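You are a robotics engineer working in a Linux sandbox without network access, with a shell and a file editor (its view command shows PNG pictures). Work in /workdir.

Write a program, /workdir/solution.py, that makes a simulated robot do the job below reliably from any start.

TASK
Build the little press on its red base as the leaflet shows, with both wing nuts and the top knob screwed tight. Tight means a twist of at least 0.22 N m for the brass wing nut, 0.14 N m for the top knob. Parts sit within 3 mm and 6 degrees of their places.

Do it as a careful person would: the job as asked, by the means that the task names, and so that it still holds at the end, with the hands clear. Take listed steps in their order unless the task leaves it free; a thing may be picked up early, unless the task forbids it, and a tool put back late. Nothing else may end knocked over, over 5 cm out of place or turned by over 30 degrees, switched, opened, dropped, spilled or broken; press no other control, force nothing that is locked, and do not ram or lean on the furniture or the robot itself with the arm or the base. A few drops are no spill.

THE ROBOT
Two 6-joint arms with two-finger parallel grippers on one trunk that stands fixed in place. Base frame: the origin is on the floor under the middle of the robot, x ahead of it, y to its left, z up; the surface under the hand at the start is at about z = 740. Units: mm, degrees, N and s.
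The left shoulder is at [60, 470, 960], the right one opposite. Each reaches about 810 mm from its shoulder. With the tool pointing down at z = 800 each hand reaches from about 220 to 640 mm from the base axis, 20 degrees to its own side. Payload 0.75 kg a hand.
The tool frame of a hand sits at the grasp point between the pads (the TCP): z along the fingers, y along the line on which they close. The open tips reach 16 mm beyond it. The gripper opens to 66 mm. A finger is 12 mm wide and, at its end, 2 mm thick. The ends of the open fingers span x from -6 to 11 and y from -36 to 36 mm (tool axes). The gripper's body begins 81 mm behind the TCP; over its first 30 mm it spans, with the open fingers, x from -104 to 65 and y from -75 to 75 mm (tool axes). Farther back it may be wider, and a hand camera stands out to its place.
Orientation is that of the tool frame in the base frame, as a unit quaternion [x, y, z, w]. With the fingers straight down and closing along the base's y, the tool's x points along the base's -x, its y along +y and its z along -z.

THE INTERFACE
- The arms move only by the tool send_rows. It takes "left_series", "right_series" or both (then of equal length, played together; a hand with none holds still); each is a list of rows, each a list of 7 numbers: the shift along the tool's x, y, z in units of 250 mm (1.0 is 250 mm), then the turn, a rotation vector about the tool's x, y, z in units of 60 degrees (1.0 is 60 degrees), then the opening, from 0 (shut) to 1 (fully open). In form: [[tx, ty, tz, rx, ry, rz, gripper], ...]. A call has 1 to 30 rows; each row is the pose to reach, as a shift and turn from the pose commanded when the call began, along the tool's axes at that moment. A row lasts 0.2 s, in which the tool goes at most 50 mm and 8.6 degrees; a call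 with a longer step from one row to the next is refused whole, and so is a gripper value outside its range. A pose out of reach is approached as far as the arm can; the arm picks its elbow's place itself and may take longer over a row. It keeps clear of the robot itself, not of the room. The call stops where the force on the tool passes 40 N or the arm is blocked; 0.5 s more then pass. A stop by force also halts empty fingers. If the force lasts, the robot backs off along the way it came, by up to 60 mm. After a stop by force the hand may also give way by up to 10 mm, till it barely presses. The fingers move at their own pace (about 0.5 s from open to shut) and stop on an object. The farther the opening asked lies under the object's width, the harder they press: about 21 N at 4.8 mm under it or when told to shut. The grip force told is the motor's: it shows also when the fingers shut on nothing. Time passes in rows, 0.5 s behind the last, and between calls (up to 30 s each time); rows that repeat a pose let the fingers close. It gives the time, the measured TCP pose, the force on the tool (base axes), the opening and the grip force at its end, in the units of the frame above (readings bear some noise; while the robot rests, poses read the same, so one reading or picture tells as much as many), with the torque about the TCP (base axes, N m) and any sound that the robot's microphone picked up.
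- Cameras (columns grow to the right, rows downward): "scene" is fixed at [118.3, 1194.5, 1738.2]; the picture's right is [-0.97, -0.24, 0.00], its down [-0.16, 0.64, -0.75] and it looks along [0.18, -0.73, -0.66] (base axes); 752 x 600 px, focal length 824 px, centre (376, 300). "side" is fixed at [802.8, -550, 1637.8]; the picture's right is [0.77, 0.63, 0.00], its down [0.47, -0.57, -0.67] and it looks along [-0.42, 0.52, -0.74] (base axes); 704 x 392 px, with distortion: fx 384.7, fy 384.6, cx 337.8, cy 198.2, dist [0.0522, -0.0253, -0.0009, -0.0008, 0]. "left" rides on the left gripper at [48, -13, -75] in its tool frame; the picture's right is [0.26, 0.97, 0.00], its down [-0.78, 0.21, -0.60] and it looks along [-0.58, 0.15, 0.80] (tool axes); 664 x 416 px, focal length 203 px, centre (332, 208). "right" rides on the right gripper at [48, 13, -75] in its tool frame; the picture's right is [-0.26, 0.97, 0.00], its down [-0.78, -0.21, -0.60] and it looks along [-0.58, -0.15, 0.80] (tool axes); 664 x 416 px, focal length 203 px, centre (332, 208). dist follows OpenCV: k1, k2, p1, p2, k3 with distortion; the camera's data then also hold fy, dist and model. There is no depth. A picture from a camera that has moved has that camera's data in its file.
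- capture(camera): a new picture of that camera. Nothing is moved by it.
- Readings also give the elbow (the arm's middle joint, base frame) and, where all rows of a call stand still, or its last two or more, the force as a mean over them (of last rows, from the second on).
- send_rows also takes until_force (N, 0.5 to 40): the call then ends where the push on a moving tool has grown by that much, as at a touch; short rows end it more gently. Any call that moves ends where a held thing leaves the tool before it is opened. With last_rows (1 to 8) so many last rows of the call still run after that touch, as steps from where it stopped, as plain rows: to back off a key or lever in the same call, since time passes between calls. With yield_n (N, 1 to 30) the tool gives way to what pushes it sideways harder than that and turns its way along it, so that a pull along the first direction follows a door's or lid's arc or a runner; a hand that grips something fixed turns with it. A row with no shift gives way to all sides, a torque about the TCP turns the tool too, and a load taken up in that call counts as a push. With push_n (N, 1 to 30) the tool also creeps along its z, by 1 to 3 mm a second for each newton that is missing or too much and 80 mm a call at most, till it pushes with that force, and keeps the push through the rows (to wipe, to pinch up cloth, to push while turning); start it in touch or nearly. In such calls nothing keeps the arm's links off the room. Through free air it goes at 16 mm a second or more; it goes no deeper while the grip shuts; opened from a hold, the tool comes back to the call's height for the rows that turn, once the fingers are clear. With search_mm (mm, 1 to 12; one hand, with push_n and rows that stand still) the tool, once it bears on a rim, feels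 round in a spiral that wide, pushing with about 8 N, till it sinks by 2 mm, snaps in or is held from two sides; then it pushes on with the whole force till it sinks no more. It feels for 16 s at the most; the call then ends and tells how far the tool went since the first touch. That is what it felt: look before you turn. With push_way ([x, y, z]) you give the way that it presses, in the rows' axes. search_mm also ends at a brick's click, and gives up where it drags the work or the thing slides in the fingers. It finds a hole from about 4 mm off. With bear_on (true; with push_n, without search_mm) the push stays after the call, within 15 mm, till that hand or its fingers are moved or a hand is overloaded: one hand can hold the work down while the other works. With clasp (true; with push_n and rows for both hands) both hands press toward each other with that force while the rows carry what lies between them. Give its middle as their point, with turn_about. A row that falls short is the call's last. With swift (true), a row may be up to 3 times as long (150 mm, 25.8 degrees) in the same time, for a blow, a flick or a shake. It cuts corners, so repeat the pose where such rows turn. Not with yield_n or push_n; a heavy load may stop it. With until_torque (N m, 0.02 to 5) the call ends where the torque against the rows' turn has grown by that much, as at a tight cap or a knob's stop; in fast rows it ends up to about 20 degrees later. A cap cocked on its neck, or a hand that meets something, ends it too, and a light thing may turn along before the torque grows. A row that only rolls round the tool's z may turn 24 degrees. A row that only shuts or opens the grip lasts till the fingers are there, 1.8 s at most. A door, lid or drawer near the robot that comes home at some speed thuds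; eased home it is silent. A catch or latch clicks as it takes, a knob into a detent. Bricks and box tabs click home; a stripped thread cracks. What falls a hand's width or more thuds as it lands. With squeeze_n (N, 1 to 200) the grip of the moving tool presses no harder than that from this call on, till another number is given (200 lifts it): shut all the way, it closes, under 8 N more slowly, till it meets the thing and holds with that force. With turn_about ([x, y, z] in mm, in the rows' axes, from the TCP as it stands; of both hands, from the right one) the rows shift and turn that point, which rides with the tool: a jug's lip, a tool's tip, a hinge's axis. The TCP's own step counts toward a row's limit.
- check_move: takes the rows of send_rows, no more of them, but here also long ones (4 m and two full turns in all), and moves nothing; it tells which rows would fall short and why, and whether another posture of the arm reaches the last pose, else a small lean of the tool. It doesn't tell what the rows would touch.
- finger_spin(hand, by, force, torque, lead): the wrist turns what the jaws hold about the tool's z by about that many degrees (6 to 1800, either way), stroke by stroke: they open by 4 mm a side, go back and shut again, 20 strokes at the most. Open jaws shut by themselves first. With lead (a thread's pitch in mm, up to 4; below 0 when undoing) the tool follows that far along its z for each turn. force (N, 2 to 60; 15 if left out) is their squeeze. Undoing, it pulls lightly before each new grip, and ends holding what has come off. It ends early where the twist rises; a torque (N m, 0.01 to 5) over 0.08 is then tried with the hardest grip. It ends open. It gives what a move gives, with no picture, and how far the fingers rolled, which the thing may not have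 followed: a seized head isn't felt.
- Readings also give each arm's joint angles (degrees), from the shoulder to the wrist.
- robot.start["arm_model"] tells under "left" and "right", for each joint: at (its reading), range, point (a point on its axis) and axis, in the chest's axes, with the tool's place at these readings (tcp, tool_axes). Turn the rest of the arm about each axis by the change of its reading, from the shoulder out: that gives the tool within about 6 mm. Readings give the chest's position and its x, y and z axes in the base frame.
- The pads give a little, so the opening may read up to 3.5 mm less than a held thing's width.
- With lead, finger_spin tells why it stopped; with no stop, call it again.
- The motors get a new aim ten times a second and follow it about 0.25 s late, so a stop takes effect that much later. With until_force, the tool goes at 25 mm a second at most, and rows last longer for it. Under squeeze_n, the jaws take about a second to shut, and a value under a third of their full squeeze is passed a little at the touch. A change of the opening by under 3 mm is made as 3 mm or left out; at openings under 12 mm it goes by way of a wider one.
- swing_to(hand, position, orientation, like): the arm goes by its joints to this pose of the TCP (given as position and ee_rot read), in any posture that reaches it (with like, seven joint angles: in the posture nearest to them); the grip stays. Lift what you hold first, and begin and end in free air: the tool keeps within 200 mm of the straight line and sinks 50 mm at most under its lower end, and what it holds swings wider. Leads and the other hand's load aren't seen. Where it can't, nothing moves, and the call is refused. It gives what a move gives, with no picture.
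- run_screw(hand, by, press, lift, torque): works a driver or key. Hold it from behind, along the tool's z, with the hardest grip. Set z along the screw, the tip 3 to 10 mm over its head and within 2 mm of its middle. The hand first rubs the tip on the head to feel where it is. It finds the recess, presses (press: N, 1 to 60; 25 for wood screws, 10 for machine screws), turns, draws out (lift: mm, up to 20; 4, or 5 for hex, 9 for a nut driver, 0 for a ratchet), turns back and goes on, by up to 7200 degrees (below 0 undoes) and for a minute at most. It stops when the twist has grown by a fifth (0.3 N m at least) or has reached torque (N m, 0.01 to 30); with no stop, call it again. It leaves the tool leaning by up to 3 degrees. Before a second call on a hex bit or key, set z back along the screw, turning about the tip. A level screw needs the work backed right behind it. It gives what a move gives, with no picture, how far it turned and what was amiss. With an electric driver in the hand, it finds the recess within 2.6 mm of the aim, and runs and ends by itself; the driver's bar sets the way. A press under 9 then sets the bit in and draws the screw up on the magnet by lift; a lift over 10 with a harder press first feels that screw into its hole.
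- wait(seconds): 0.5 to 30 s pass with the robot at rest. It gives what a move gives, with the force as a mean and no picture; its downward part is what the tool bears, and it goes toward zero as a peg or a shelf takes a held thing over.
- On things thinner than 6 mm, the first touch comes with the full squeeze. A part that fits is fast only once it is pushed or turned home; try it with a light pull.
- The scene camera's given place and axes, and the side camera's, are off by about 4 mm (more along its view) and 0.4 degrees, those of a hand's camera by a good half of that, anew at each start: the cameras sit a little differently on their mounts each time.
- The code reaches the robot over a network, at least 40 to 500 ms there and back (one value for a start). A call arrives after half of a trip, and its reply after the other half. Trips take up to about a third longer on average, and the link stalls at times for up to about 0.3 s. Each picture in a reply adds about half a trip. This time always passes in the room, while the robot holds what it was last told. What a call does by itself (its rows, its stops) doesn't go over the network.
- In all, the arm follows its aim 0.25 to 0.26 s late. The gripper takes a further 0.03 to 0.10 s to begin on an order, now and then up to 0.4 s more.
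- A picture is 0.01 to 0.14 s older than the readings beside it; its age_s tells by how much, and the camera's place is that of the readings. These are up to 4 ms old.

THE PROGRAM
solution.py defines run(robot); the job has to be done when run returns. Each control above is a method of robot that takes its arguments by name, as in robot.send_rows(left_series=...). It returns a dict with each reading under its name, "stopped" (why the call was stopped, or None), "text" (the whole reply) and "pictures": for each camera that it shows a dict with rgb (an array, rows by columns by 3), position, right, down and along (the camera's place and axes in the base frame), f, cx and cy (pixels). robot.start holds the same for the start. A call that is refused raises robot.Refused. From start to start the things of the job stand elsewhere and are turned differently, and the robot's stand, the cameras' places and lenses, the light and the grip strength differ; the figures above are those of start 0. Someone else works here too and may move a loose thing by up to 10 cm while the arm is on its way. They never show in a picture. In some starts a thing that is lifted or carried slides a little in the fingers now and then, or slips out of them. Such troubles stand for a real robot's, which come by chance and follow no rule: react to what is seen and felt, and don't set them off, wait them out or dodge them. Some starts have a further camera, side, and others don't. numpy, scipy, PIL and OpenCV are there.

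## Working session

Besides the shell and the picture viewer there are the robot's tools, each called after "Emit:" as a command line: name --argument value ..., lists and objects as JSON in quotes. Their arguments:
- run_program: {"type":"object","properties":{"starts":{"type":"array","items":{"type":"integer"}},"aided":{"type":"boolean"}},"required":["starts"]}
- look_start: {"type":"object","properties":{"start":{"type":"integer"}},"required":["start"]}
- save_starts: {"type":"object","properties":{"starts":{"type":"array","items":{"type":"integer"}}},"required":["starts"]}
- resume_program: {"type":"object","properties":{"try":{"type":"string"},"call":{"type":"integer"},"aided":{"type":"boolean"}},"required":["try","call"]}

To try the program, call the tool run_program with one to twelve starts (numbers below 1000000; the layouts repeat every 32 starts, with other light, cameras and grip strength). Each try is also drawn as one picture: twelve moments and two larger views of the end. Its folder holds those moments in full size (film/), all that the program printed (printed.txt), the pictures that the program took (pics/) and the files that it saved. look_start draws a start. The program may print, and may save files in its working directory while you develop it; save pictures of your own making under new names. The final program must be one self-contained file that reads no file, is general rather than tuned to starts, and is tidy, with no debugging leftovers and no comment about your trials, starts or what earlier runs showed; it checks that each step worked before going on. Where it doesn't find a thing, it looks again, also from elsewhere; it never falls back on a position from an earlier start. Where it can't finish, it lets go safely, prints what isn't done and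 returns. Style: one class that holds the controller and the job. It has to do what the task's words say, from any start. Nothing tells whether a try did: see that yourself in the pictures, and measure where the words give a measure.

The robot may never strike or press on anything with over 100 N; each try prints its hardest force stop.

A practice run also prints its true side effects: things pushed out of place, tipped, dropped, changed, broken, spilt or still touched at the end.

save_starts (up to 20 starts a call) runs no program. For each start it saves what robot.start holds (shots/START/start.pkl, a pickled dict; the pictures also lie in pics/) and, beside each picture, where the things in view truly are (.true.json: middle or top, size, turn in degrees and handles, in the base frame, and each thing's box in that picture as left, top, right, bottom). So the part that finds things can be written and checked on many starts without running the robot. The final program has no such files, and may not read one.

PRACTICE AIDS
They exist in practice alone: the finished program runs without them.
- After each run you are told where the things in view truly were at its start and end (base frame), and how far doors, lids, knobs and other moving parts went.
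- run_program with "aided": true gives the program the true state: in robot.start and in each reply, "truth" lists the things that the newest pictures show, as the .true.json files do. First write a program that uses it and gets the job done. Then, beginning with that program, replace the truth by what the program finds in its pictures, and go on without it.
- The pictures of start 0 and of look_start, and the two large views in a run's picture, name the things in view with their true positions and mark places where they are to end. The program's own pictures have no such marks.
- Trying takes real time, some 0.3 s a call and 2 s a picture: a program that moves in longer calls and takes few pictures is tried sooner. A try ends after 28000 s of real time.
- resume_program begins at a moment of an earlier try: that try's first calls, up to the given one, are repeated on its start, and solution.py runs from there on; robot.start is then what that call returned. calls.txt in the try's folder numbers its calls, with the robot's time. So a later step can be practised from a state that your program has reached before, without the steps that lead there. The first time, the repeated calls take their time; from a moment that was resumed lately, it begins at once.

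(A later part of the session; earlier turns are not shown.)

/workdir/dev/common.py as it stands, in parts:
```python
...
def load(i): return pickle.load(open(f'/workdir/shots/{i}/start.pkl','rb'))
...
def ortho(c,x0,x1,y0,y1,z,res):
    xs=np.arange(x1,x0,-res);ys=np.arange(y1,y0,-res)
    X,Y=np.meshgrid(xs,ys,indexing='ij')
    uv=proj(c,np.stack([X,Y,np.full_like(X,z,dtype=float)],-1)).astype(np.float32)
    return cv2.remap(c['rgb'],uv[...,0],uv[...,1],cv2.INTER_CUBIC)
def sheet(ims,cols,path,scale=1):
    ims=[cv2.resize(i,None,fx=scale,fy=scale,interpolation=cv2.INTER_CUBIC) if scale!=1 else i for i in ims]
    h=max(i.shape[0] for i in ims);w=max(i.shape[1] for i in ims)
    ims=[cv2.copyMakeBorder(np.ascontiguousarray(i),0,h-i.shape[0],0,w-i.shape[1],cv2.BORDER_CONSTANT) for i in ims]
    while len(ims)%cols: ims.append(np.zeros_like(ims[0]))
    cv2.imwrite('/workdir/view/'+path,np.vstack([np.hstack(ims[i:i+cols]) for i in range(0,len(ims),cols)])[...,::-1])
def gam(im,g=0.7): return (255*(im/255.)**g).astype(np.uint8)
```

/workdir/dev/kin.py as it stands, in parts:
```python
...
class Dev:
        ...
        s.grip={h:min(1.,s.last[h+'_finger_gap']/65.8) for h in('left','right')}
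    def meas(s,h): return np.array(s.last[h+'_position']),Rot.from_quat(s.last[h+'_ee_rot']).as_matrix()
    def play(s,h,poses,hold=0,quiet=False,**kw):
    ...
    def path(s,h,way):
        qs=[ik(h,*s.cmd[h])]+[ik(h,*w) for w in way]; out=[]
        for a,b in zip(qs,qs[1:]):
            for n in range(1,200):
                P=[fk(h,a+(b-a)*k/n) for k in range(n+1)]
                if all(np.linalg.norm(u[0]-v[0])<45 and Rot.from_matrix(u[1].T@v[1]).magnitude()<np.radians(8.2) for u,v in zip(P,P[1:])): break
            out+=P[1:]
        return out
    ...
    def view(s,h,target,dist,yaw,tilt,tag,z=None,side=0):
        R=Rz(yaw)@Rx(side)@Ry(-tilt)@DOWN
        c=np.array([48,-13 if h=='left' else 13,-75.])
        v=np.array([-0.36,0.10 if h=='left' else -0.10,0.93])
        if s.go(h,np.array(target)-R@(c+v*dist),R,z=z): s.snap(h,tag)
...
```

View /workdir/view/a.png

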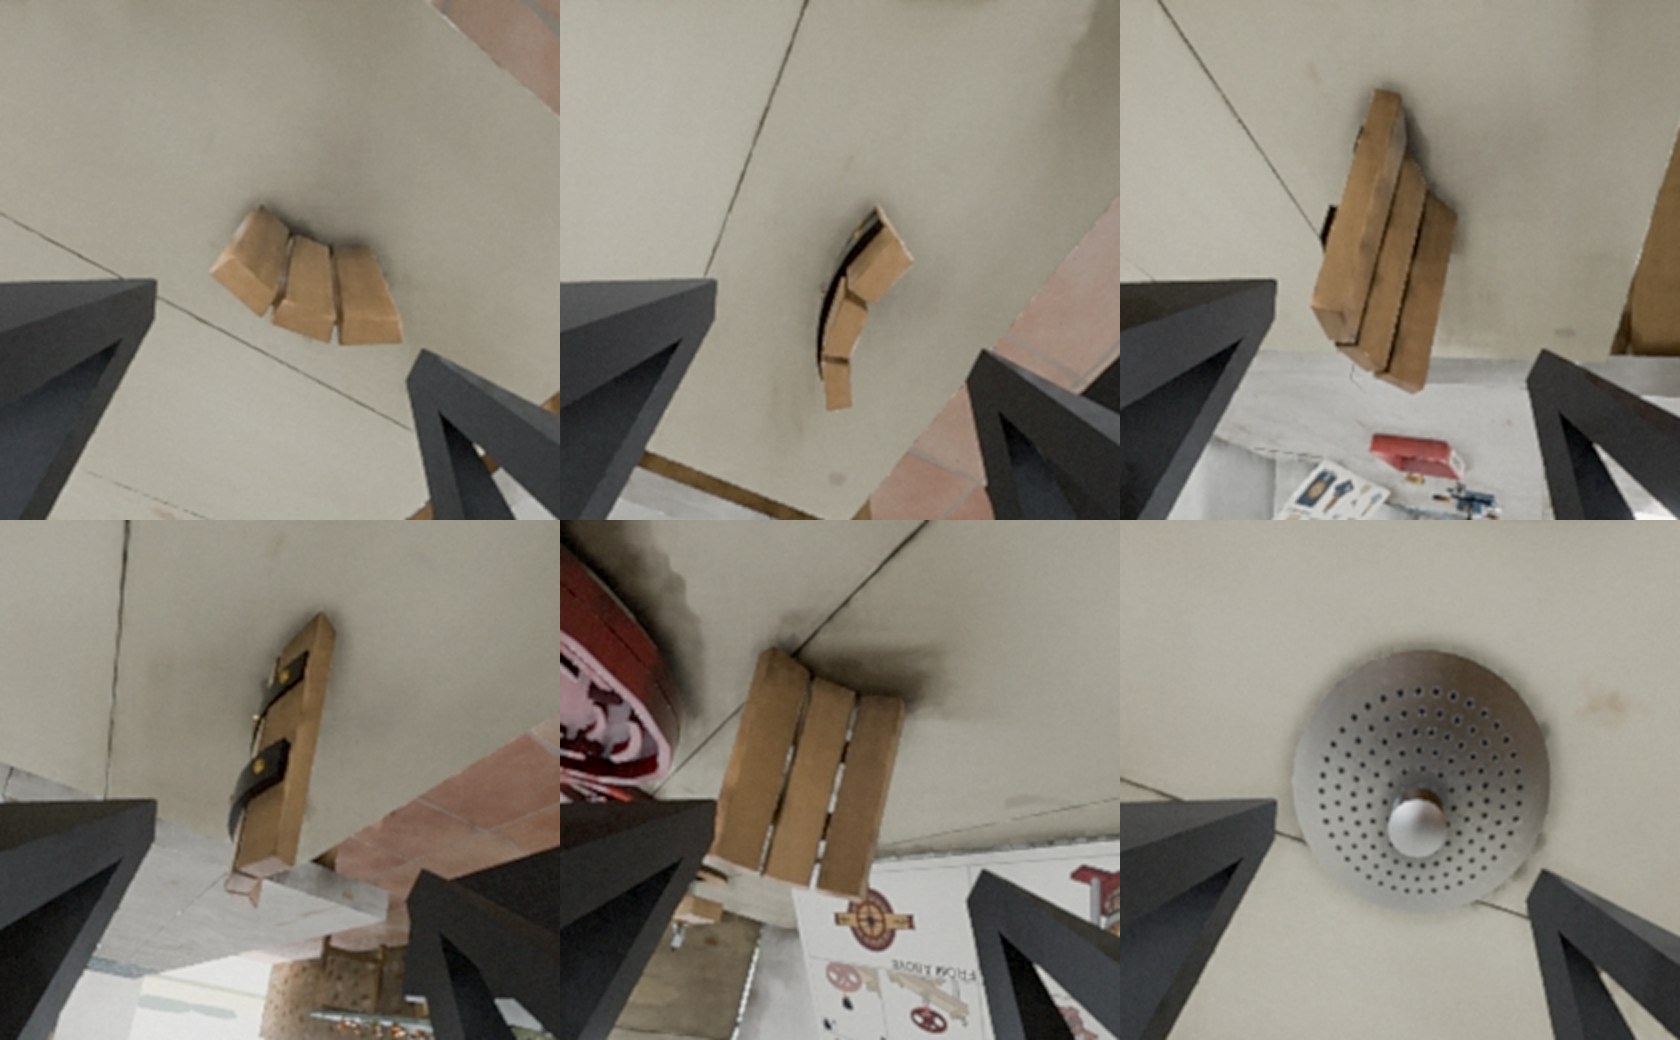

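View /workdir/view/b.png

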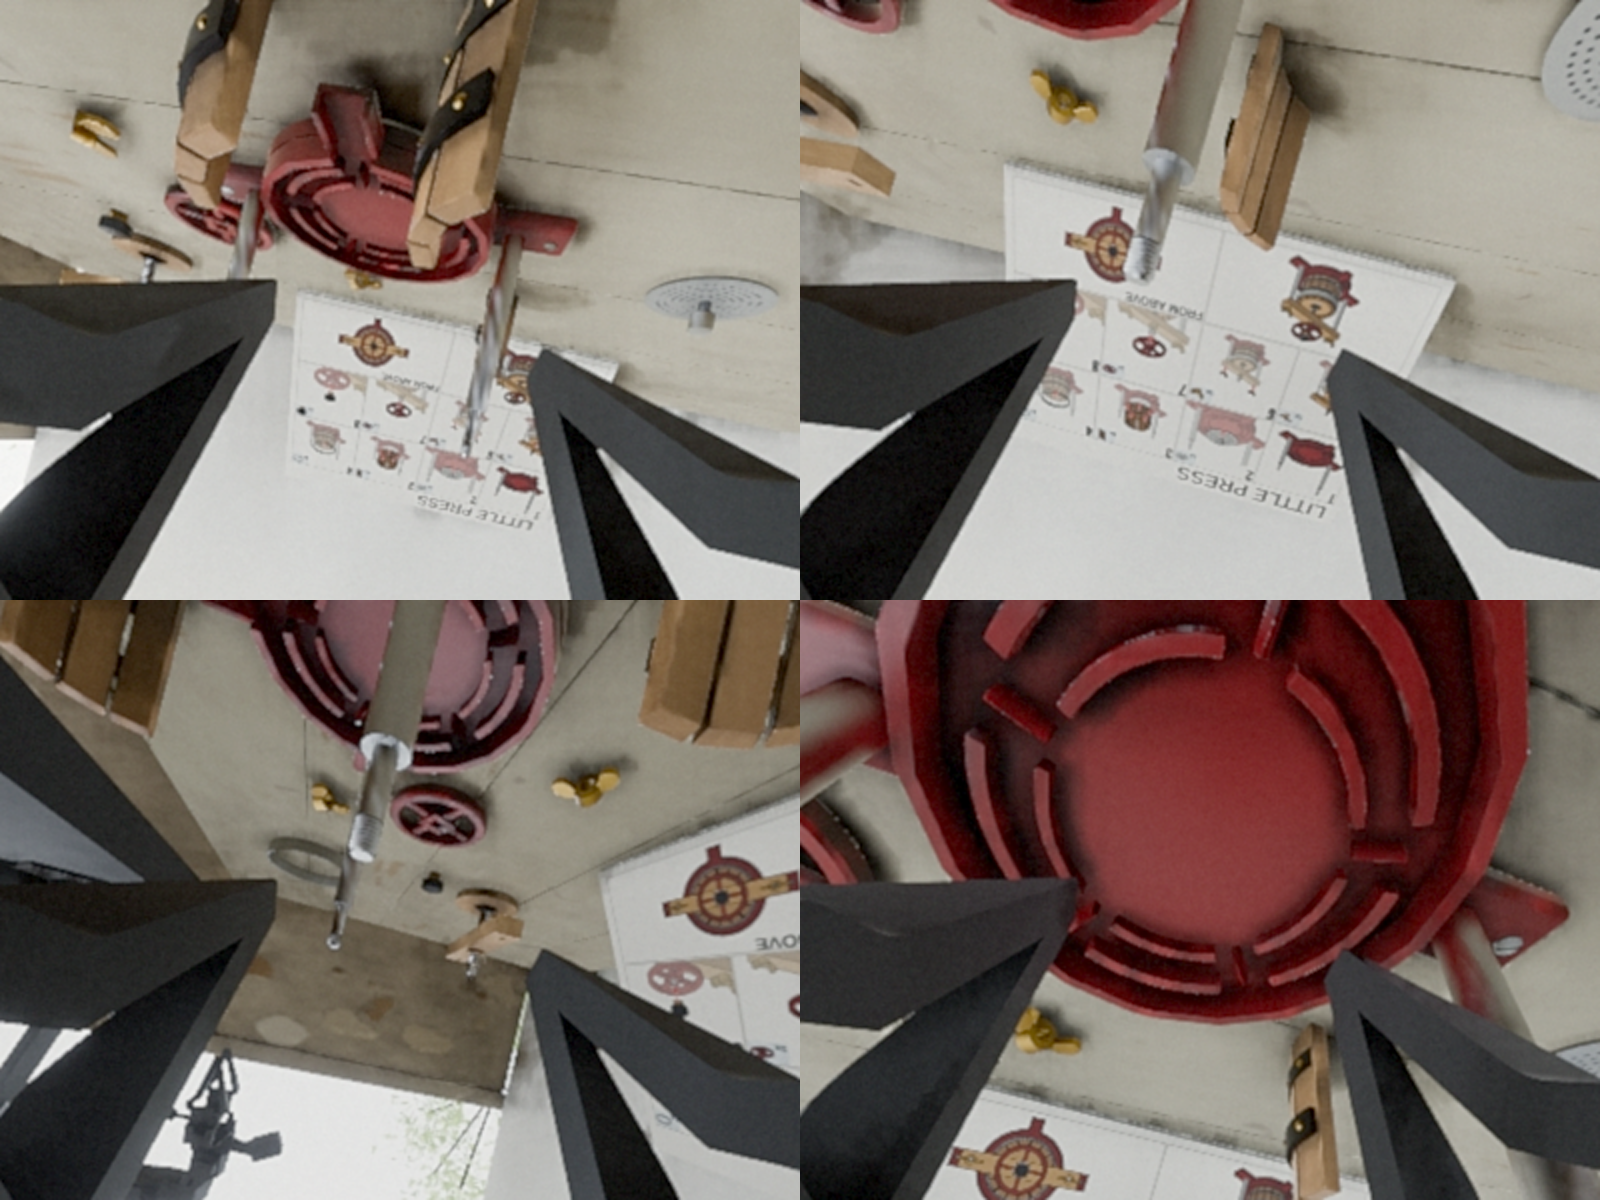

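```bash
cd /workdir && cat > dev/vis.py <<'EOF'
import numpy as np, cv2
from scipy.spatial import ConvexHull
from scipy.spatial.transform import Rotation as Rot
from kin import Rx,Ry,Rz
def pose(p=(0,0,0),R=np.eye(3)):
    T=np.eye(4);T[:3,:3]=R;T[:3,3]=p;return T
def inv(T): return pose(-T[:3,:3].T@T[:3,3],T[:3,:3].T)
def app(T,P): return np.asarray(P,float)@T[:3,:3].T+T[:3,3]
def twist(x): return pose(x[:3],Rot.from_rotvec(x[3:],degrees=True).as_matrix())
def untwist(T): return np.r_[T[:3,3],Rot.from_matrix(T[:3,:3]).as_rotvec(degrees=True)]
TABLE,RED,DEEP,WOOD,BRASS,BLACK,STEEL,FINGER=range(8)
PAINT=np.array([[1,1,1],[.85,.28,.33],[.36,.07,.09],[1.05,.74,.55],[.9,.66,.18],[.25,.27,.32],[1,1,1.15],[.3,.3,.36]])
OPP=np.array([[.4,.45,.15],[1.3,-1.3,0],[.7,.7,-1.4]],np.float32)
def ring(r,z,n=24,phase=0,at=(0,0)):
    a=np.radians(phase+np.arange(n)*360/n); return np.c_[at[0]+r*np.cos(a),at[1]+r*np.sin(a),np.full(n,float(z))]
def lathe(profile,n=24,phase=0,at=(0,0)): return np.vstack([ring(r,z,n,phase,at) for r,z in profile])
def box(x0,x1,y0,y1,z0,z1): return np.array([[x,y,z] for x in(x0,x1) for y in(y0,y1) for z in(z0,z1)],float)
def arc(section,a0,a1,n):
    s=np.array(section,float); a=np.radians(np.linspace(a0,a1,n+1))
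    cut=[np.c_[s[:,0]*np.cos(t),s[:,0]*np.sin(t),s[:,1]] for t in a]
    return [np.vstack(p) for p in zip(cut,cut[1:])]
def rect(r0,r1,z0,z1): return [(r0,z0),(r1,z0),(r1,z1),(r0,z1)]
class Shape:
    def __init__(s,pieces,step=2.5):
        planes,first,paint,smp,off=[],[],[],[],0
        s.verts=np.vstack([p[0] for p in pieces])
        for k,(v,*mat) in enumerate(pieces):
            hull=ConvexHull(v); eq=hull.equations
            same=(np.abs(eq[:,None]-eq[None])*[1,1,1,.02]).max(2)<2e-3
            rep,face=np.unique(same.argmax(1),return_inverse=True)
            n0=len(planes); first.append(n0); planes+=list(eq[rep])
            paint+=[mat[0] if e[2]>.5 else mat[-1] for e in eq[rep]]
            for a,nb in enumerate(hull.neighbors):
                for c,b in enumerate(nb):
                    if a<b and face[a]!=face[b]:
                        i,j=np.delete(hull.simplices[a],c); m=max(1,round(np.linalg.norm(v[i]-v[j])/step))
                        smp+=[(off+i,off+j,(t+.5)/m,n0+face[a],n0+face[b],k) for t in range(m)]
            off+=len(v)
        s.planes=np.array(planes,np.float32); s.first=np.array(first); s.paint=np.array(paint)
        s.owner=np.repeat(np.arange(len(first)),np.diff(first+[len(planes)]))
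        smp=np.array(smp); s.i,s.j,s.fa,s.fb,s.piece=smp[:,[0,1,3,4,5]].astype(int).T; s.t=smp[:,2:3]
        s.points=s.place(s.verts); s.along=s.verts[s.j]-s.verts[s.i]; s.along/=np.linalg.norm(s.along,axis=1)[:,None]
        s.sharp=(s.planes[s.fa,:3]*s.planes[s.fb,:3]).sum(1)<.88
    def place(s,v): return v[s.i]*(1-s.t)+v[s.j]*s.t
    def cast(s,eye,rays):
        gap=(s.planes[:,:3]@eye+s.planes[:,3]).astype(np.float32)[:,None]
        depth=np.full(len(rays),np.inf); face=np.zeros(len(rays),int)
        for k in range(0,len(rays),2000):
            den=s.planes[:,:3]@rays[k:k+2000].T.astype(np.float32); den[den==0]=1e-9
            t=-gap/den; tin=np.where(den<0,t,-np.inf)
            a=np.maximum.reduceat(tin,s.first); b=np.minimum.reduceat(np.where(den>0,t,np.inf),s.first)
            a[(a>b)|(a<0)]=np.inf; pc=a.argmin(0)
            depth[k:k+2000]=a.min(0); face[k:k+2000]=np.where(s.owner[:,None]==pc,tin,-np.inf).argmax(0)
        return depth,face
class View:
    def __init__(s,pic):
        rgb=pic['rgb']; s.f=pic['f']; s.c=np.array([pic['cx']-.5,pic['cy']-.5])
        if 'dist' in pic:
            K=lambda fy:np.array([[s.f,0,s.c[0]],[0,fy,s.c[1]],[0,0,1]])
            rgb=cv2.undistort(rgb,K(pic['fy']),np.array(pic['dist']),None,K(s.f))
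        s.rgb=rgb; s.size=np.array(rgb.shape[1::-1])
        s.T=pose(pic['position'],Rot.from_matrix(np.array([pic['right'],pic['down'],pic['along']]).T).as_matrix())
        s.blocked=np.zeros(rgb.shape[:2],bool)
        X,Y=np.meshgrid(np.arange(260,640,8.),np.arange(-600,600,8.)); P=app(inv(s.T),np.c_[X.ravel(),Y.ravel(),np.full(X.size,740.)])
        u=s.project(P[P[:,2]>20]); u=u[s.inside(u)].astype(int); px=rgb[u[:,1],u[:,0]].astype(float)
        px=px[(px.min(1)>55)&(px.min(1)>.6*px.max(1))]
        s.white=np.median(px,0) if len(px)>10 else np.array([150,148,132.])
        s.img=(rgb/s.white).astype(np.float32)@OPP.T
    def project(s,P): return P[...,:2]/P[...,2:]*s.f+s.c
    def rays(s,u): return np.c_[(u-s.c)/s.f,np.ones(len(u))]
    def inside(s,u,m=2): return ((u>=m)&(u<s.size-1-m)).all(-1)
    def sample(s,u,img=None):
        u=u.astype(np.float32); return cv2.remap(s.img if img is None else img,u[...,0],u[...,1],cv2.INTER_CUBIC,borderMode=cv2.BORDER_REPLICATE)
def trace(view,scene,u):
    """scene: list of (shape, pose in camera). returns depth, paint, normal, object index, piece"""
    rays=view.rays(u); n=len(u)
    depth=np.full(n,np.inf); paint=np.zeros(n,int); normal=np.zeros((n,3)); obj=np.full(n,-1); piece=np.full(n,-1)
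    for k,(sh,T) in enumerate(scene):
        P=app(T,sh.verts); idx=np.arange(n)
        if P[:,2].min()>5:
            q=view.project(P); idx=idx[((u>=q.min(0))&(u<=q.max(0))).all(1)]
        d,f=sh.cast(inv(T)[:3,3],rays[idx]@T[:3,:3]); hit=d<depth[idx]; idx,f=idx[hit],f[hit]
        depth[idx]=d[hit]; paint[idx]=sh.paint[f]; normal[idx]=sh.planes[f,:3]@T[:3,:3].T; obj[idx]=k; piece[idx]=sh.owner[f]
    return depth,paint,normal,obj,piece
def outline(view,sh,T,others=(),most=900):
    eye=inv(T)[:3,3]; front=sh.planes[:,:3]@eye+sh.planes[:,3]>0
    a,b=front[sh.fa],front[sh.fb]; idx=np.flatnonzero((a!=b)|(a&b&sh.sharp))
    P=app(T,sh.points[idx]); keep=P[:,2]>15; idx,P=idx[keep],P[keep]
    u=view.project(P); keep=view.inside(u); idx,P,u=idx[keep],P[keep],u[keep]
    keep=~view.blocked[u[:,1].round().astype(int),u[:,0].round().astype(int)]; idx,P,u=idx[keep],P[keep],u[keep]
    if len(idx)>most*3:
        keep=np.linspace(0,len(idx)-1,most*3).astype(int); idx,P,u=idx[keep],P[keep],u[keep]
    t=view.project(P+.1*sh.along[idx]@T[:3,:3].T)-u; ln=np.linalg.norm(t,axis=1); n=np.c_[t[:,1],-t[:,0]]/(ln[:,None]+1e-12)
    m=len(idx); d,p,nr,o,pc=trace(view,[(sh,T),*others],np.vstack([u-.5*n,u+.5*n]))
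    own=(o==0)&(pc==np.tile(sh.piece[idx],2)); z=P[:,2]; slack=1+z*2.5/view.f
    keep=(own[:m]|own[m:])&(np.minimum(d[:m],d[m:])>z-slack)&(ln>.03*view.f/z)
    with np.errstate(invalid='ignore'):
        keep&=(p[:m]!=p[m:])|((nr[:m]*nr[m:]).sum(1)<.85)|(np.abs(d[:m]-d[m:])>slack+2)
    e=(PAINT[p[m:]]-PAINT[p[:m]])@OPP.T; e[(p[:m]==STEEL)|(p[m:]==STEEL)]=0
    e/=np.linalg.norm(e,axis=1)[:,None]+1e-9
    w=np.where(p[:m]!=p[m:],1,.4)*np.minimum(1,ln*10*z/view.f)
    return idx[keep],u[keep],n[keep],e[keep],w[keep]
def find_edges(view,u,n,e,reach):
    s=np.arange(-reach-1,reach+1.01,.5); t=np.c_[-n[:,1],n[:,0]]
    prof=sum(view.sample(u[:,None]+n[:,None]*s[:,None]+t[:,None]*k) for k in(-1,0,1))/3
    g=prof[:,2:]-prof[:,:-2]; s=s[1:-1]; mag=np.linalg.norm(g,axis=2)
    sc=np.where(np.abs(e).sum(1)[:,None]>0,(g*e[:,None]).sum(2),mag)
    peak=(sc[:,1:-1]>=sc[:,2:])&(sc[:,1:-1]>sc[:,:-2])&(sc[:,1:-1]>.015)
    val=np.where(peak,np.sqrt(np.abs(sc[:,1:-1]))*np.exp(-.5*(s[1:-1]/(.7*reach))**2),0); k=val.argmax(1)+1; r=np.arange(len(u))
    a,b,c=sc[r,k-1],sc[r,k],sc[r,k+1]
    return s[k]+.25*np.clip((a-c)/np.minimum(a-2*b+c,-1e-9),-1,1),np.where(val.max(1)>0,b**2/(b**2+.06**2),0)
def jac(view,P,n,centre):
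    g=np.c_[n,-(n*P[:,:2]).sum(1)/P[:,2]]*(view.f/P[:,2:])
    return np.c_[g,np.cross(P-centre,g)*np.pi/180]
def nudge(T,x,centre): return pose(centre)@twist(x)@pose(-centre)@T
def refine(view,sh,T,others=(),reaches=(6,4,3,2,2),prior=(20,20,20,10,10,10)):
    for k,reach in enumerate(reaches):
        idx,u,n,e,w=outline(view,sh,T,others)
        if len(idx)<8: return T,0,0
        d,q=find_edges(view,u,n,e,reach); P=app(T,sh.points[idx]); c=T[:3,3].copy(); J=jac(view,P,n,c); x=np.zeros(6)
        for it in range(6):
            r=d-J@x; W=w*q/(1+(r/(.25*reach))**2)**2
            x=np.linalg.solve(J.T@(J*W[:,None])+np.diag(1/np.square(prior)),J.T@(W*d))
        T=nudge(T,x,c)
    r=d-J@x
    return T,(w*q*np.exp(-.5*(r/.7)**2)).sum()/w.sum(),J.T@(J*W[:,None])
def shift_search(view,sh,T,span,others=()):
    idx,u,n,e,w=outline(view,sh,T,others)
    if len(idx)<8: return T,0
    k=np.linspace(0,len(idx)-1,min(300,len(idx))).astype(int); u,n,e,w=u[k],n[k],e[k],w[k]
    if not hasattr(view,'gx'):
        b=cv2.GaussianBlur(view.img,(0,0),1.); view.gx=cv2.Sobel(b,-1,1,0)/8; view.gy=cv2.Sobel(b,-1,0,1)/8
    g=np.arange(-span,span+.1,1.5); D=np.stack(np.meshgrid(g,g),-1).reshape(-1,2); U=(u[None]+D[:,None]).astype(np.float32)
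    G=cv2.remap(view.gx,U,None,cv2.INTER_NEAREST)*n[:,:1]+cv2.remap(view.gy,U,None,cv2.INTER_NEAREST)*n[:,1:]
    sc=np.where(np.abs(e).sum(1)>0,(G*e).sum(2),.5*np.linalg.norm(G,axis=2)); sc=(np.tanh(sc/.08)*w).sum(1)/w.sum()
    b=sc.argmax(); u0=u.mean(0)[None]; a,c=view.rays(u0)[0],view.rays(u0+D[b])[0]
    return pose(R=Rot.align_vectors([c],[a])[0].as_matrix())@T,sc[b]
def overlay(view,items,others=(),scale=3,crop=None,pad=12,g=.7):
    pts=[outline(view,sh,T,[o for o in items if o[1] is not T]+list(others),most=3000)[1] for sh,T in items]; u=np.vstack(pts)
    if crop is None: crop=np.r_[np.maximum(u.min(0)-pad,0),np.minimum(u.max(0)+pad,view.size)].astype(int) if len(u) else (0,0,*view.size)
    im=(255*(view.rgb[crop[1]:crop[3],crop[0]:crop[2]]/255.)**g).astype(np.uint8)
    if scale>20: scale=scale/max(im.shape[:2])
    im=cv2.resize(im,None,fx=scale,fy=scale,interpolation=cv2.INTER_CUBIC)
    for k,p in enumerate(pts):
        for q in (p-crop[:2]+.5)*scale-.5: cv2.circle(im,(int(q[0]*4),int(q[1]*4)),4,[(0,255,0),(0,255,255),(0,90,255),(255,0,255)][k%4],-1,cv2.LINE_AA,2)
    return im
EOF
python3 -c "
import sys; sys.path.insert(0,'dev')
from common import *; from vis import *
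L=pickle.load(open('runs/005_start0/log.pkl','rb'))
ims=[]
for i in (0,1):
    c=L[i]['pictures']['left']
    o=gam(ortho(c,310,510,-70,190,765,0.33))
    for k in range(0,800,30): o[k:k+1,::3]=255 if k<o.shape[0] else 0; o[::3,k:k+1]=255
    ims.append(o)
sheet(ims,2,'a.png')
"
```

```text
(no output)
```

View /workdir/view/a.png

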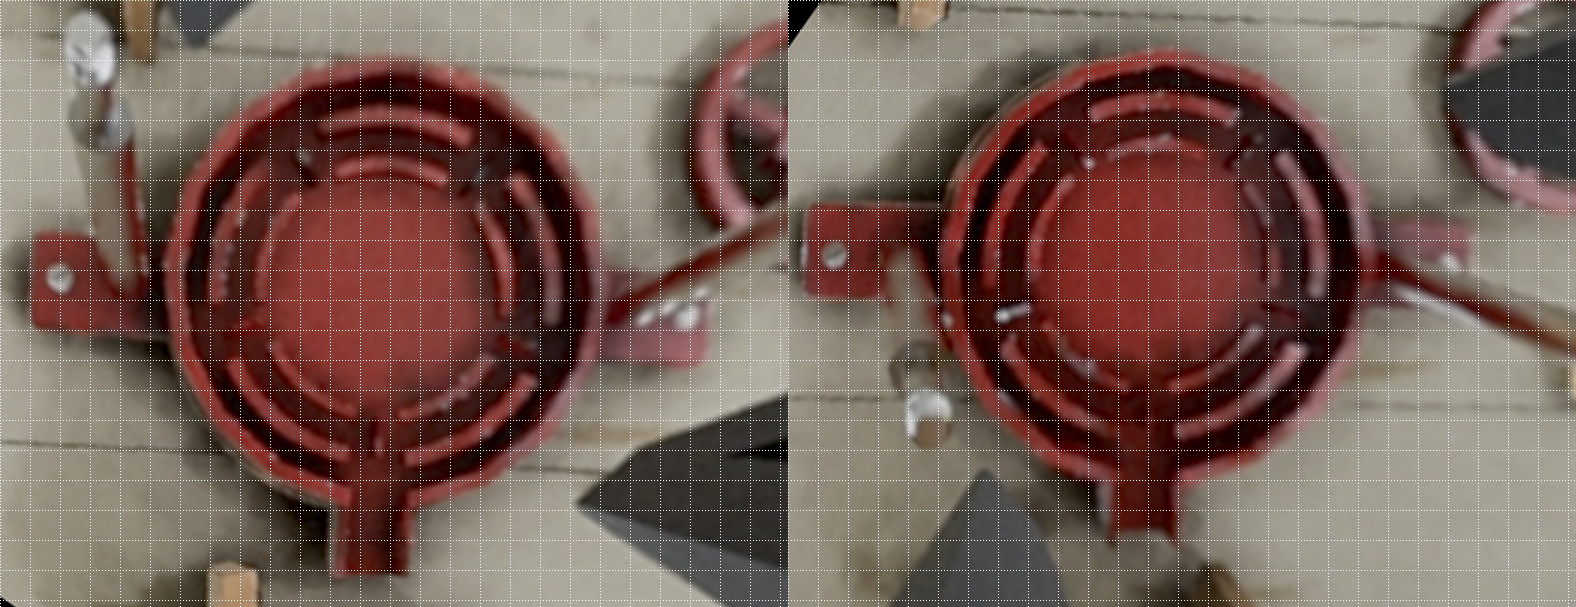

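```bash
cd /workdir && cat > dev/geo.py <<'EOF'
from vis import *
from common import *
from scipy.sparse import lil_matrix
def bundle(make,par,free,obs,rounds=(3,2,2,1.5,1.5),verbose=True,step=2.5):
    """obs: list of [view,T,others]; refines par[free] and poses"""
    for reach in rounds:
        sh=Shape(make(par),step); dP=[]
        for k in free:
            q=dict(par); q[k]+=.01; dP.append((sh.place(np.vstack([p[0] for p in make(q)]))-sh.points)/.01)
        dP=np.array(dP); data=[]
        for v,T,oth in obs:
            idx,u,n,e,w=outline(v,sh,T,oth,most=2000); d,q=find_edges(v,u,n,e,reach); J=jac(v,app(T,sh.points[idx]),n,T[:3,3])
            data.append((d,w*q,J,np.einsum('knj,nj->nk',dP[:,idx]@T[:3,:3].T,J[:,:3])))
        m=len(free); N=m+6*len(obs); x=np.zeros(N)
        for it in range(8):
            H=np.diag(np.r_[np.full(m,1/2.**2),np.full(N-m,1/10**2)]); g=np.zeros(N)
            for i,(d,w,J,G) in enumerate(data):
                ix=np.r_[np.arange(m),m+6*i+np.arange(6)]; A=np.c_[G,J]; r=d-A@x[ix]; W=w/(1+(r/(.3*reach))**2)**2
                H[np.ix_(ix,ix)]+=A.T@(A*W[:,None]); g[ix]+=A.T@(W*d)
            x=np.linalg.solve(H,g)
        for k,dx in zip(free,x): par[k]=round(float(par[k]+dx),2)
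        for i,o in enumerate(obs): o[1]=nudge(o[1],x[m+6*i:m+6*i+6],o[1][:3,3].copy())
    sd=np.sqrt(np.diag(np.linalg.inv(H))[:m])
    if verbose: print(' '.join('%s=%.2f(%.2f)'%(k,par[k],s) for k,s in zip(free,sd)))
    return Shape(make(par),step)
FING=None
def darkmask(v):
    m=(v.img[...,0]<.5)&(np.abs(v.img[...,1])<.07)&(v.img[...,2]<.03)
    m=cv2.morphologyEx(m.astype(np.uint8),cv2.MORPH_OPEN,np.ones((3,3)))
    n,lab=cv2.connectedComponents(m); keep=np.isin(lab,[l for l in (lab[400,60],lab[400,600]) if l>0])
    v.blocked=cv2.dilate(keep.astype(np.uint8),np.ones((7,7)))>0
def base(p):
    g=type('G',(),p); out=[(lathe([(g.ro,g.z0),(g.ro,g.zf)],int(g.n),180+180/g.n),DEEP)]
    a=180/g.n
    out+=[(v,RED,DEEP) for v in arc(rect(g.ri,g.ro,g.zf,g.zr),-180+a,180-a,int(g.n)-1)]
    for k in range(5):
        out+=[(v,RED,DEEP) for v in arc(rect(g.a0,g.a1,g.zf,g.za),72*k-g.aa,72*k+g.aa,6)]
        out+=[(v,RED,DEEP) for v in arc(rect(g.b0,g.b1,g.zf,g.zb),72*k-g.ab,72*k+g.ab,6)]
    for s in(-1,1):
        out.append((box(-g.ew,g.ew,s*65,s*g.el,0,g.eh),RED,DEEP))
        out.append((lathe([(g.pr,g.eh),(g.pr,g.ph)],16,0,(0,s*g.py)),STEEL))
        out.append((lathe([(g.sr,g.ph),(g.sr,g.sh-2),(g.sr-1.5,g.sh)],16,0,(0,s*g.py)),STEEL))
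        out.append((box(-g.sl,-g.ri+1,s*g.s0,s*g.s1,g.zf,g.sz),RED,DEEP))
    out.append((box(-g.sl,-g.ri+1,-g.s1,g.s1,g.sb,g.zf),DEEP))
    return out
BP=dict(n=16,ro=73,ri=69,z0=0,zf=16,zr=27,a0=41,a1=44,za=22,aa=26,b0=54,b1=58,zb=22,ab=26,ew=16,el=120,eh=10,pr=7,py=88,ph=140,sr=4,sh=175,sl=95,s0=9,s1=12,sz=23,sb=12)
EOF
cat > dev/t1.py <<'EOF'
from geo import *
import time
L=pickle.load(open('/workdir/runs/005_start0/log.pkl','rb'))+pickle.load(open('/workdir/runs/004_start0/log.pkl','rb'))
sh=Shape(base(BP)); print(len(sh.planes),len(sh.points))
W=pose([413,57,740],Rz(-3)); obs=[]; ims=[]
for i in (0,1,2,3,4,5,8,9,10,29,30,31,32,34,35,36,37,41):
    r=L[i]; v=View(r['pictures'][r['cam']]); darkmask(v); t=time.time()
    T,s=shift_search(v,sh,inv(v.T)@W,24); T,q,_=refine(v,sh,T)
    print(i,round(s,2),round(q,2),untwist(v.T@T).round(1),round(time.time()-t,2)); obs.append([v,T,()])
    ims.append(overlay(v,[(sh,T)],scale=520))
sheet(ims[:9],3,'a.png')
pickle.dump(obs,open('/workdir/dev/obs_base.pkl','wb'))
EOF
cd dev && python3 t1.py
```

```text
602 5824
0 0.61 0.49 [417.3  63.4 740.3   2.5  -1.5  -2.4] 0.85
1 0.51 0.48 [421.   66.1 734.5   2.2  -1.1  -1.6] 0.76
2 0.44 0.46 [407.8  57.1 736.6   2.3  -2.3  -3. ] 0.71
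3 0.49 0.5 [418.4  49.3 746.7   2.5  -3.2  -2.8] 0.68
4 0.42 0.46 [400.4  67.4 726.    3.8  -0.8  -4.7] 0.71
5 0.24 0.34 [ 4.094e+02  3.230e+01  7.468e+02  5.000e-01 -2.200e+00 -7.300e+00] 0.71
8 0.49 0.35 [411.1  54.9 739.3   2.8  -1.2  -2.6] 0.57
9 0.46 0.33 [ 4.109e+02  5.600e+01  7.378e+02  1.900e+00  2.000e-01 -2.700e+00] 0.51
10 0.34 0.27 [ 4.126e+02  5.160e+01  7.393e+02  7.000e-01 -5.000e-01 -3.500e+00] 0.54
29 0.27 0.34 [412.2  45.4 740.1  -1.7  -1.7  -7.2] 0.72
30 0.43 0.37 [ 4.175e+02  5.360e+01  7.518e+02 -5.000e-01 -2.300e+00  0.000e+00] 0.58
31 0.29 0.27 [ 4.026e+02  4.430e+01  7.273e+02 -1.900e+00  1.600e+00 -5.000e-01] 0.96
32 0.24 0.29 [402.6  54.3 744.   -0.9  -1.2  -2.7] 0.75
34 0.66 0.48 [417.7  63.9 740.6   1.5  -0.8  -2.2] 0.71
35 0.65 0.44 [415.7  61.3 739.4   1.4  -0.9  -2.5] 0.74
36 0.65 0.47 [414.7  58.9 741.2   2.9  -1.2  -2.5] 0.71
37 0.56 0.37 [ 4.116e+02  5.630e+01  7.396e+02  2.100e+00 -4.000e-01 -2.500e+00] 0.65
41 0.43 0.45 [409.1  56.1 734.2   1.8  -1.8  -3.5] 0.75
```

View /workdir/view/a.png

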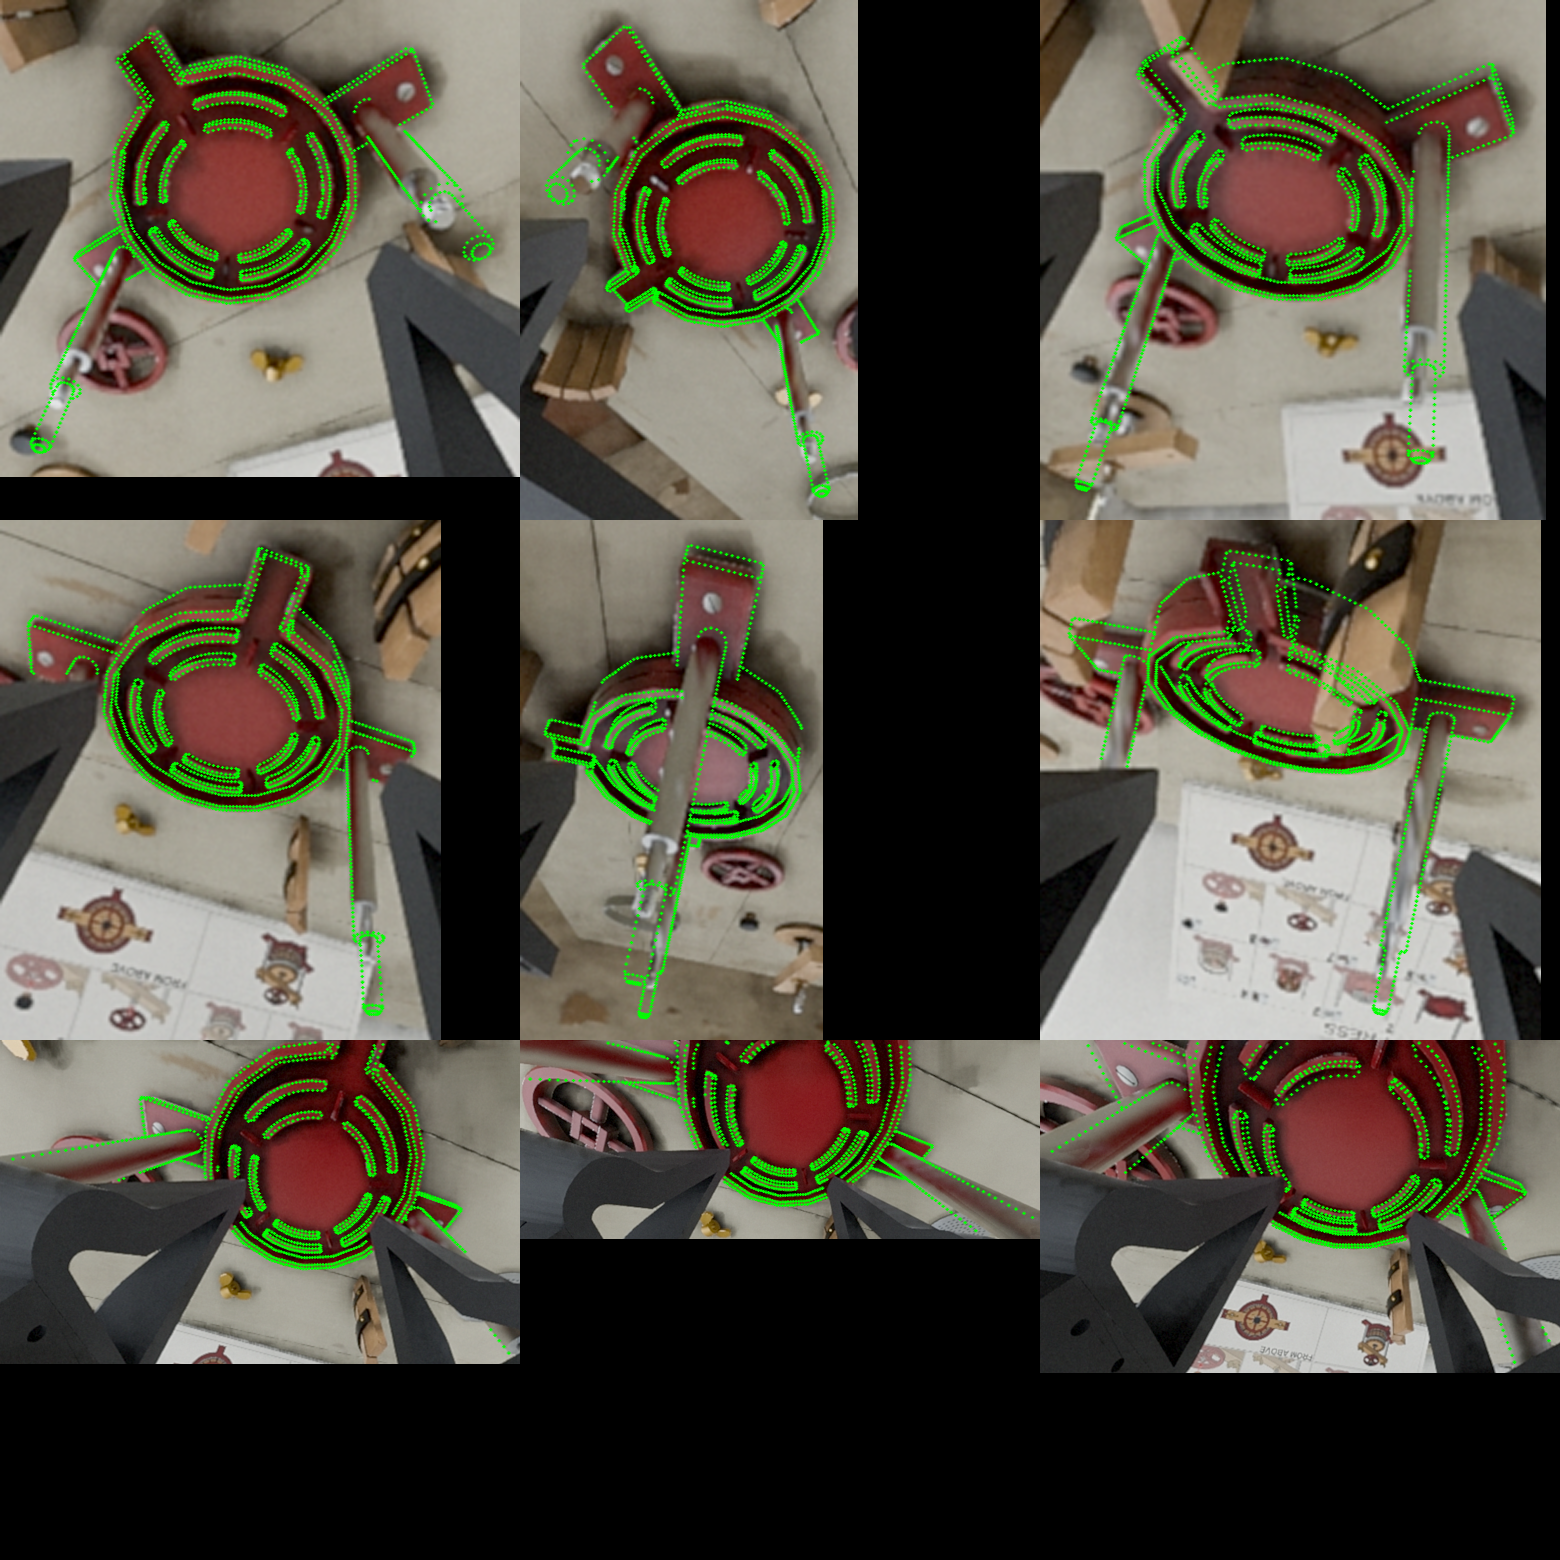

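```bash
cd /workdir/dev && cat > t2.py <<'EOF'
from geo import *
np.set_printoptions(suppress=True,linewidth=200)
obs=pickle.load(open('obs_base.pkl','rb'))
p=dict(BP,ph=125,sh=157,py=86)
sh=Shape(base(p))
for o in obs: o[1]=refine(o[0],sh,o[1])[0]
free=[k for k in p if k not in('n','z0','ro')]
sh=bundle(base,p,free,obs,rounds=(5,4,3,3,2,2))
for o in obs: o[1]=refine(o[0],sh,o[1])[0]
sh=bundle(base,p,free,obs,rounds=(3,2,2,1.5))
for v,T,_ in obs: print(untwist(v.T@T).round(1), round(refine(v,sh,T,reaches=(2,))[1],2))
pickle.dump((obs,p),open('obs_base2.pkl','wb'))
sheet([overlay(obs[i][0],[(sh,obs[i][1])],scale=800) for i in (2,3)]+[overlay(obs[8][0],[(sh,obs[8][1])],crop=(170,0,480,230),scale=800),overlay(obs[16][0],[(sh,obs[16][1])],crop=(170,0,480,240),scale=800)],2,'a.png')
EOF
python3 t2.py
```

```text
ri=67.50(0.05) zf=18.81(0.18) zr=23.57(0.17) a0=39.59(2.00) a1=43.50(2.00) za=16.62(2.00) aa=26.21(2.00) b0=53.52(0.04) b1=58.72(0.04) zb=18.94(0.17) ab=26.26(0.07) ew=15.28(0.05) el=117.08(0.11) eh=7.49(0.21) pr=6.63(0.04) py=85.82(0.09) ph=117.50(0.26) sr=3.14(0.07) sh=148.18(0.25) sl=94.32(0.15) s0=9.00(0.08) s1=12.12(0.10) sz=19.12(0.27) sb=7.01(0.40)
ri=67.47(0.05) zf=18.96(0.19) zr=23.73(0.19) a0=39.59(2.00) a1=43.50(2.00) za=16.62(2.00) aa=26.21(2.00) b0=53.51(0.05) b1=58.71(0.05) zb=19.07(0.19) ab=26.24(0.07) ew=15.24(0.06) el=117.02(0.12) eh=7.60(0.22) pr=6.63(0.04) py=85.78(0.09) ph=117.59(0.28) sr=3.16(0.07) sh=148.24(0.27) sl=94.30(0.17) s0=9.02(0.09) s1=12.12(0.10) sz=19.23(0.29) sb=7.16(0.46)
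[416.1  64.1 747.4   3.2  -2.1  -2.4] 0.69
[422.1  67.9 743.5   3.3  -2.1  -2. ] 0.66
[406.1  58.  742.2   3.   -2.   -3.5] 0.63
[415.3  48.7 753.1   2.3  -2.9  -3. ] 0.66
[400.2  68.1 730.8   3.3  -1.1  -4. ] 0.62
[401.5  33.2 752.9   1.6  -2.   -4.1] 0.56
[410.6  54.6 743.2   3.   -1.9  -3.1] 0.58
[410.3  55.5 741.7   3.3  -1.6  -2.8] 0.56
[410.5  50.5 743.    3.   -1.9  -3.3] 0.51
[409.3  43.6 746.9  -2.   -1.5  -7.1] 0.44
[414.9  54.2 757.1  -1.1  -1.5   1.6] 0.58
[402.7  33.5 738.9  -2.7  -0.7   2.9] 0.56
[400.4  53.4 748.1  -1.4  -1.6   2.8] 0.48
[417.1  64.8 747.4   3.2  -2.2  -2.2] 0.68
[415.2  62.  745.7   3.1  -2.1  -2.6] 0.66
[414.3  58.7 746.4   3.   -2.3  -2.6] 0.7
[411.5  56.2 743.3   3.   -2.   -3. ] 0.6
[406.9  58.5 741.9   3.3  -2.   -3.5] 0.65
```

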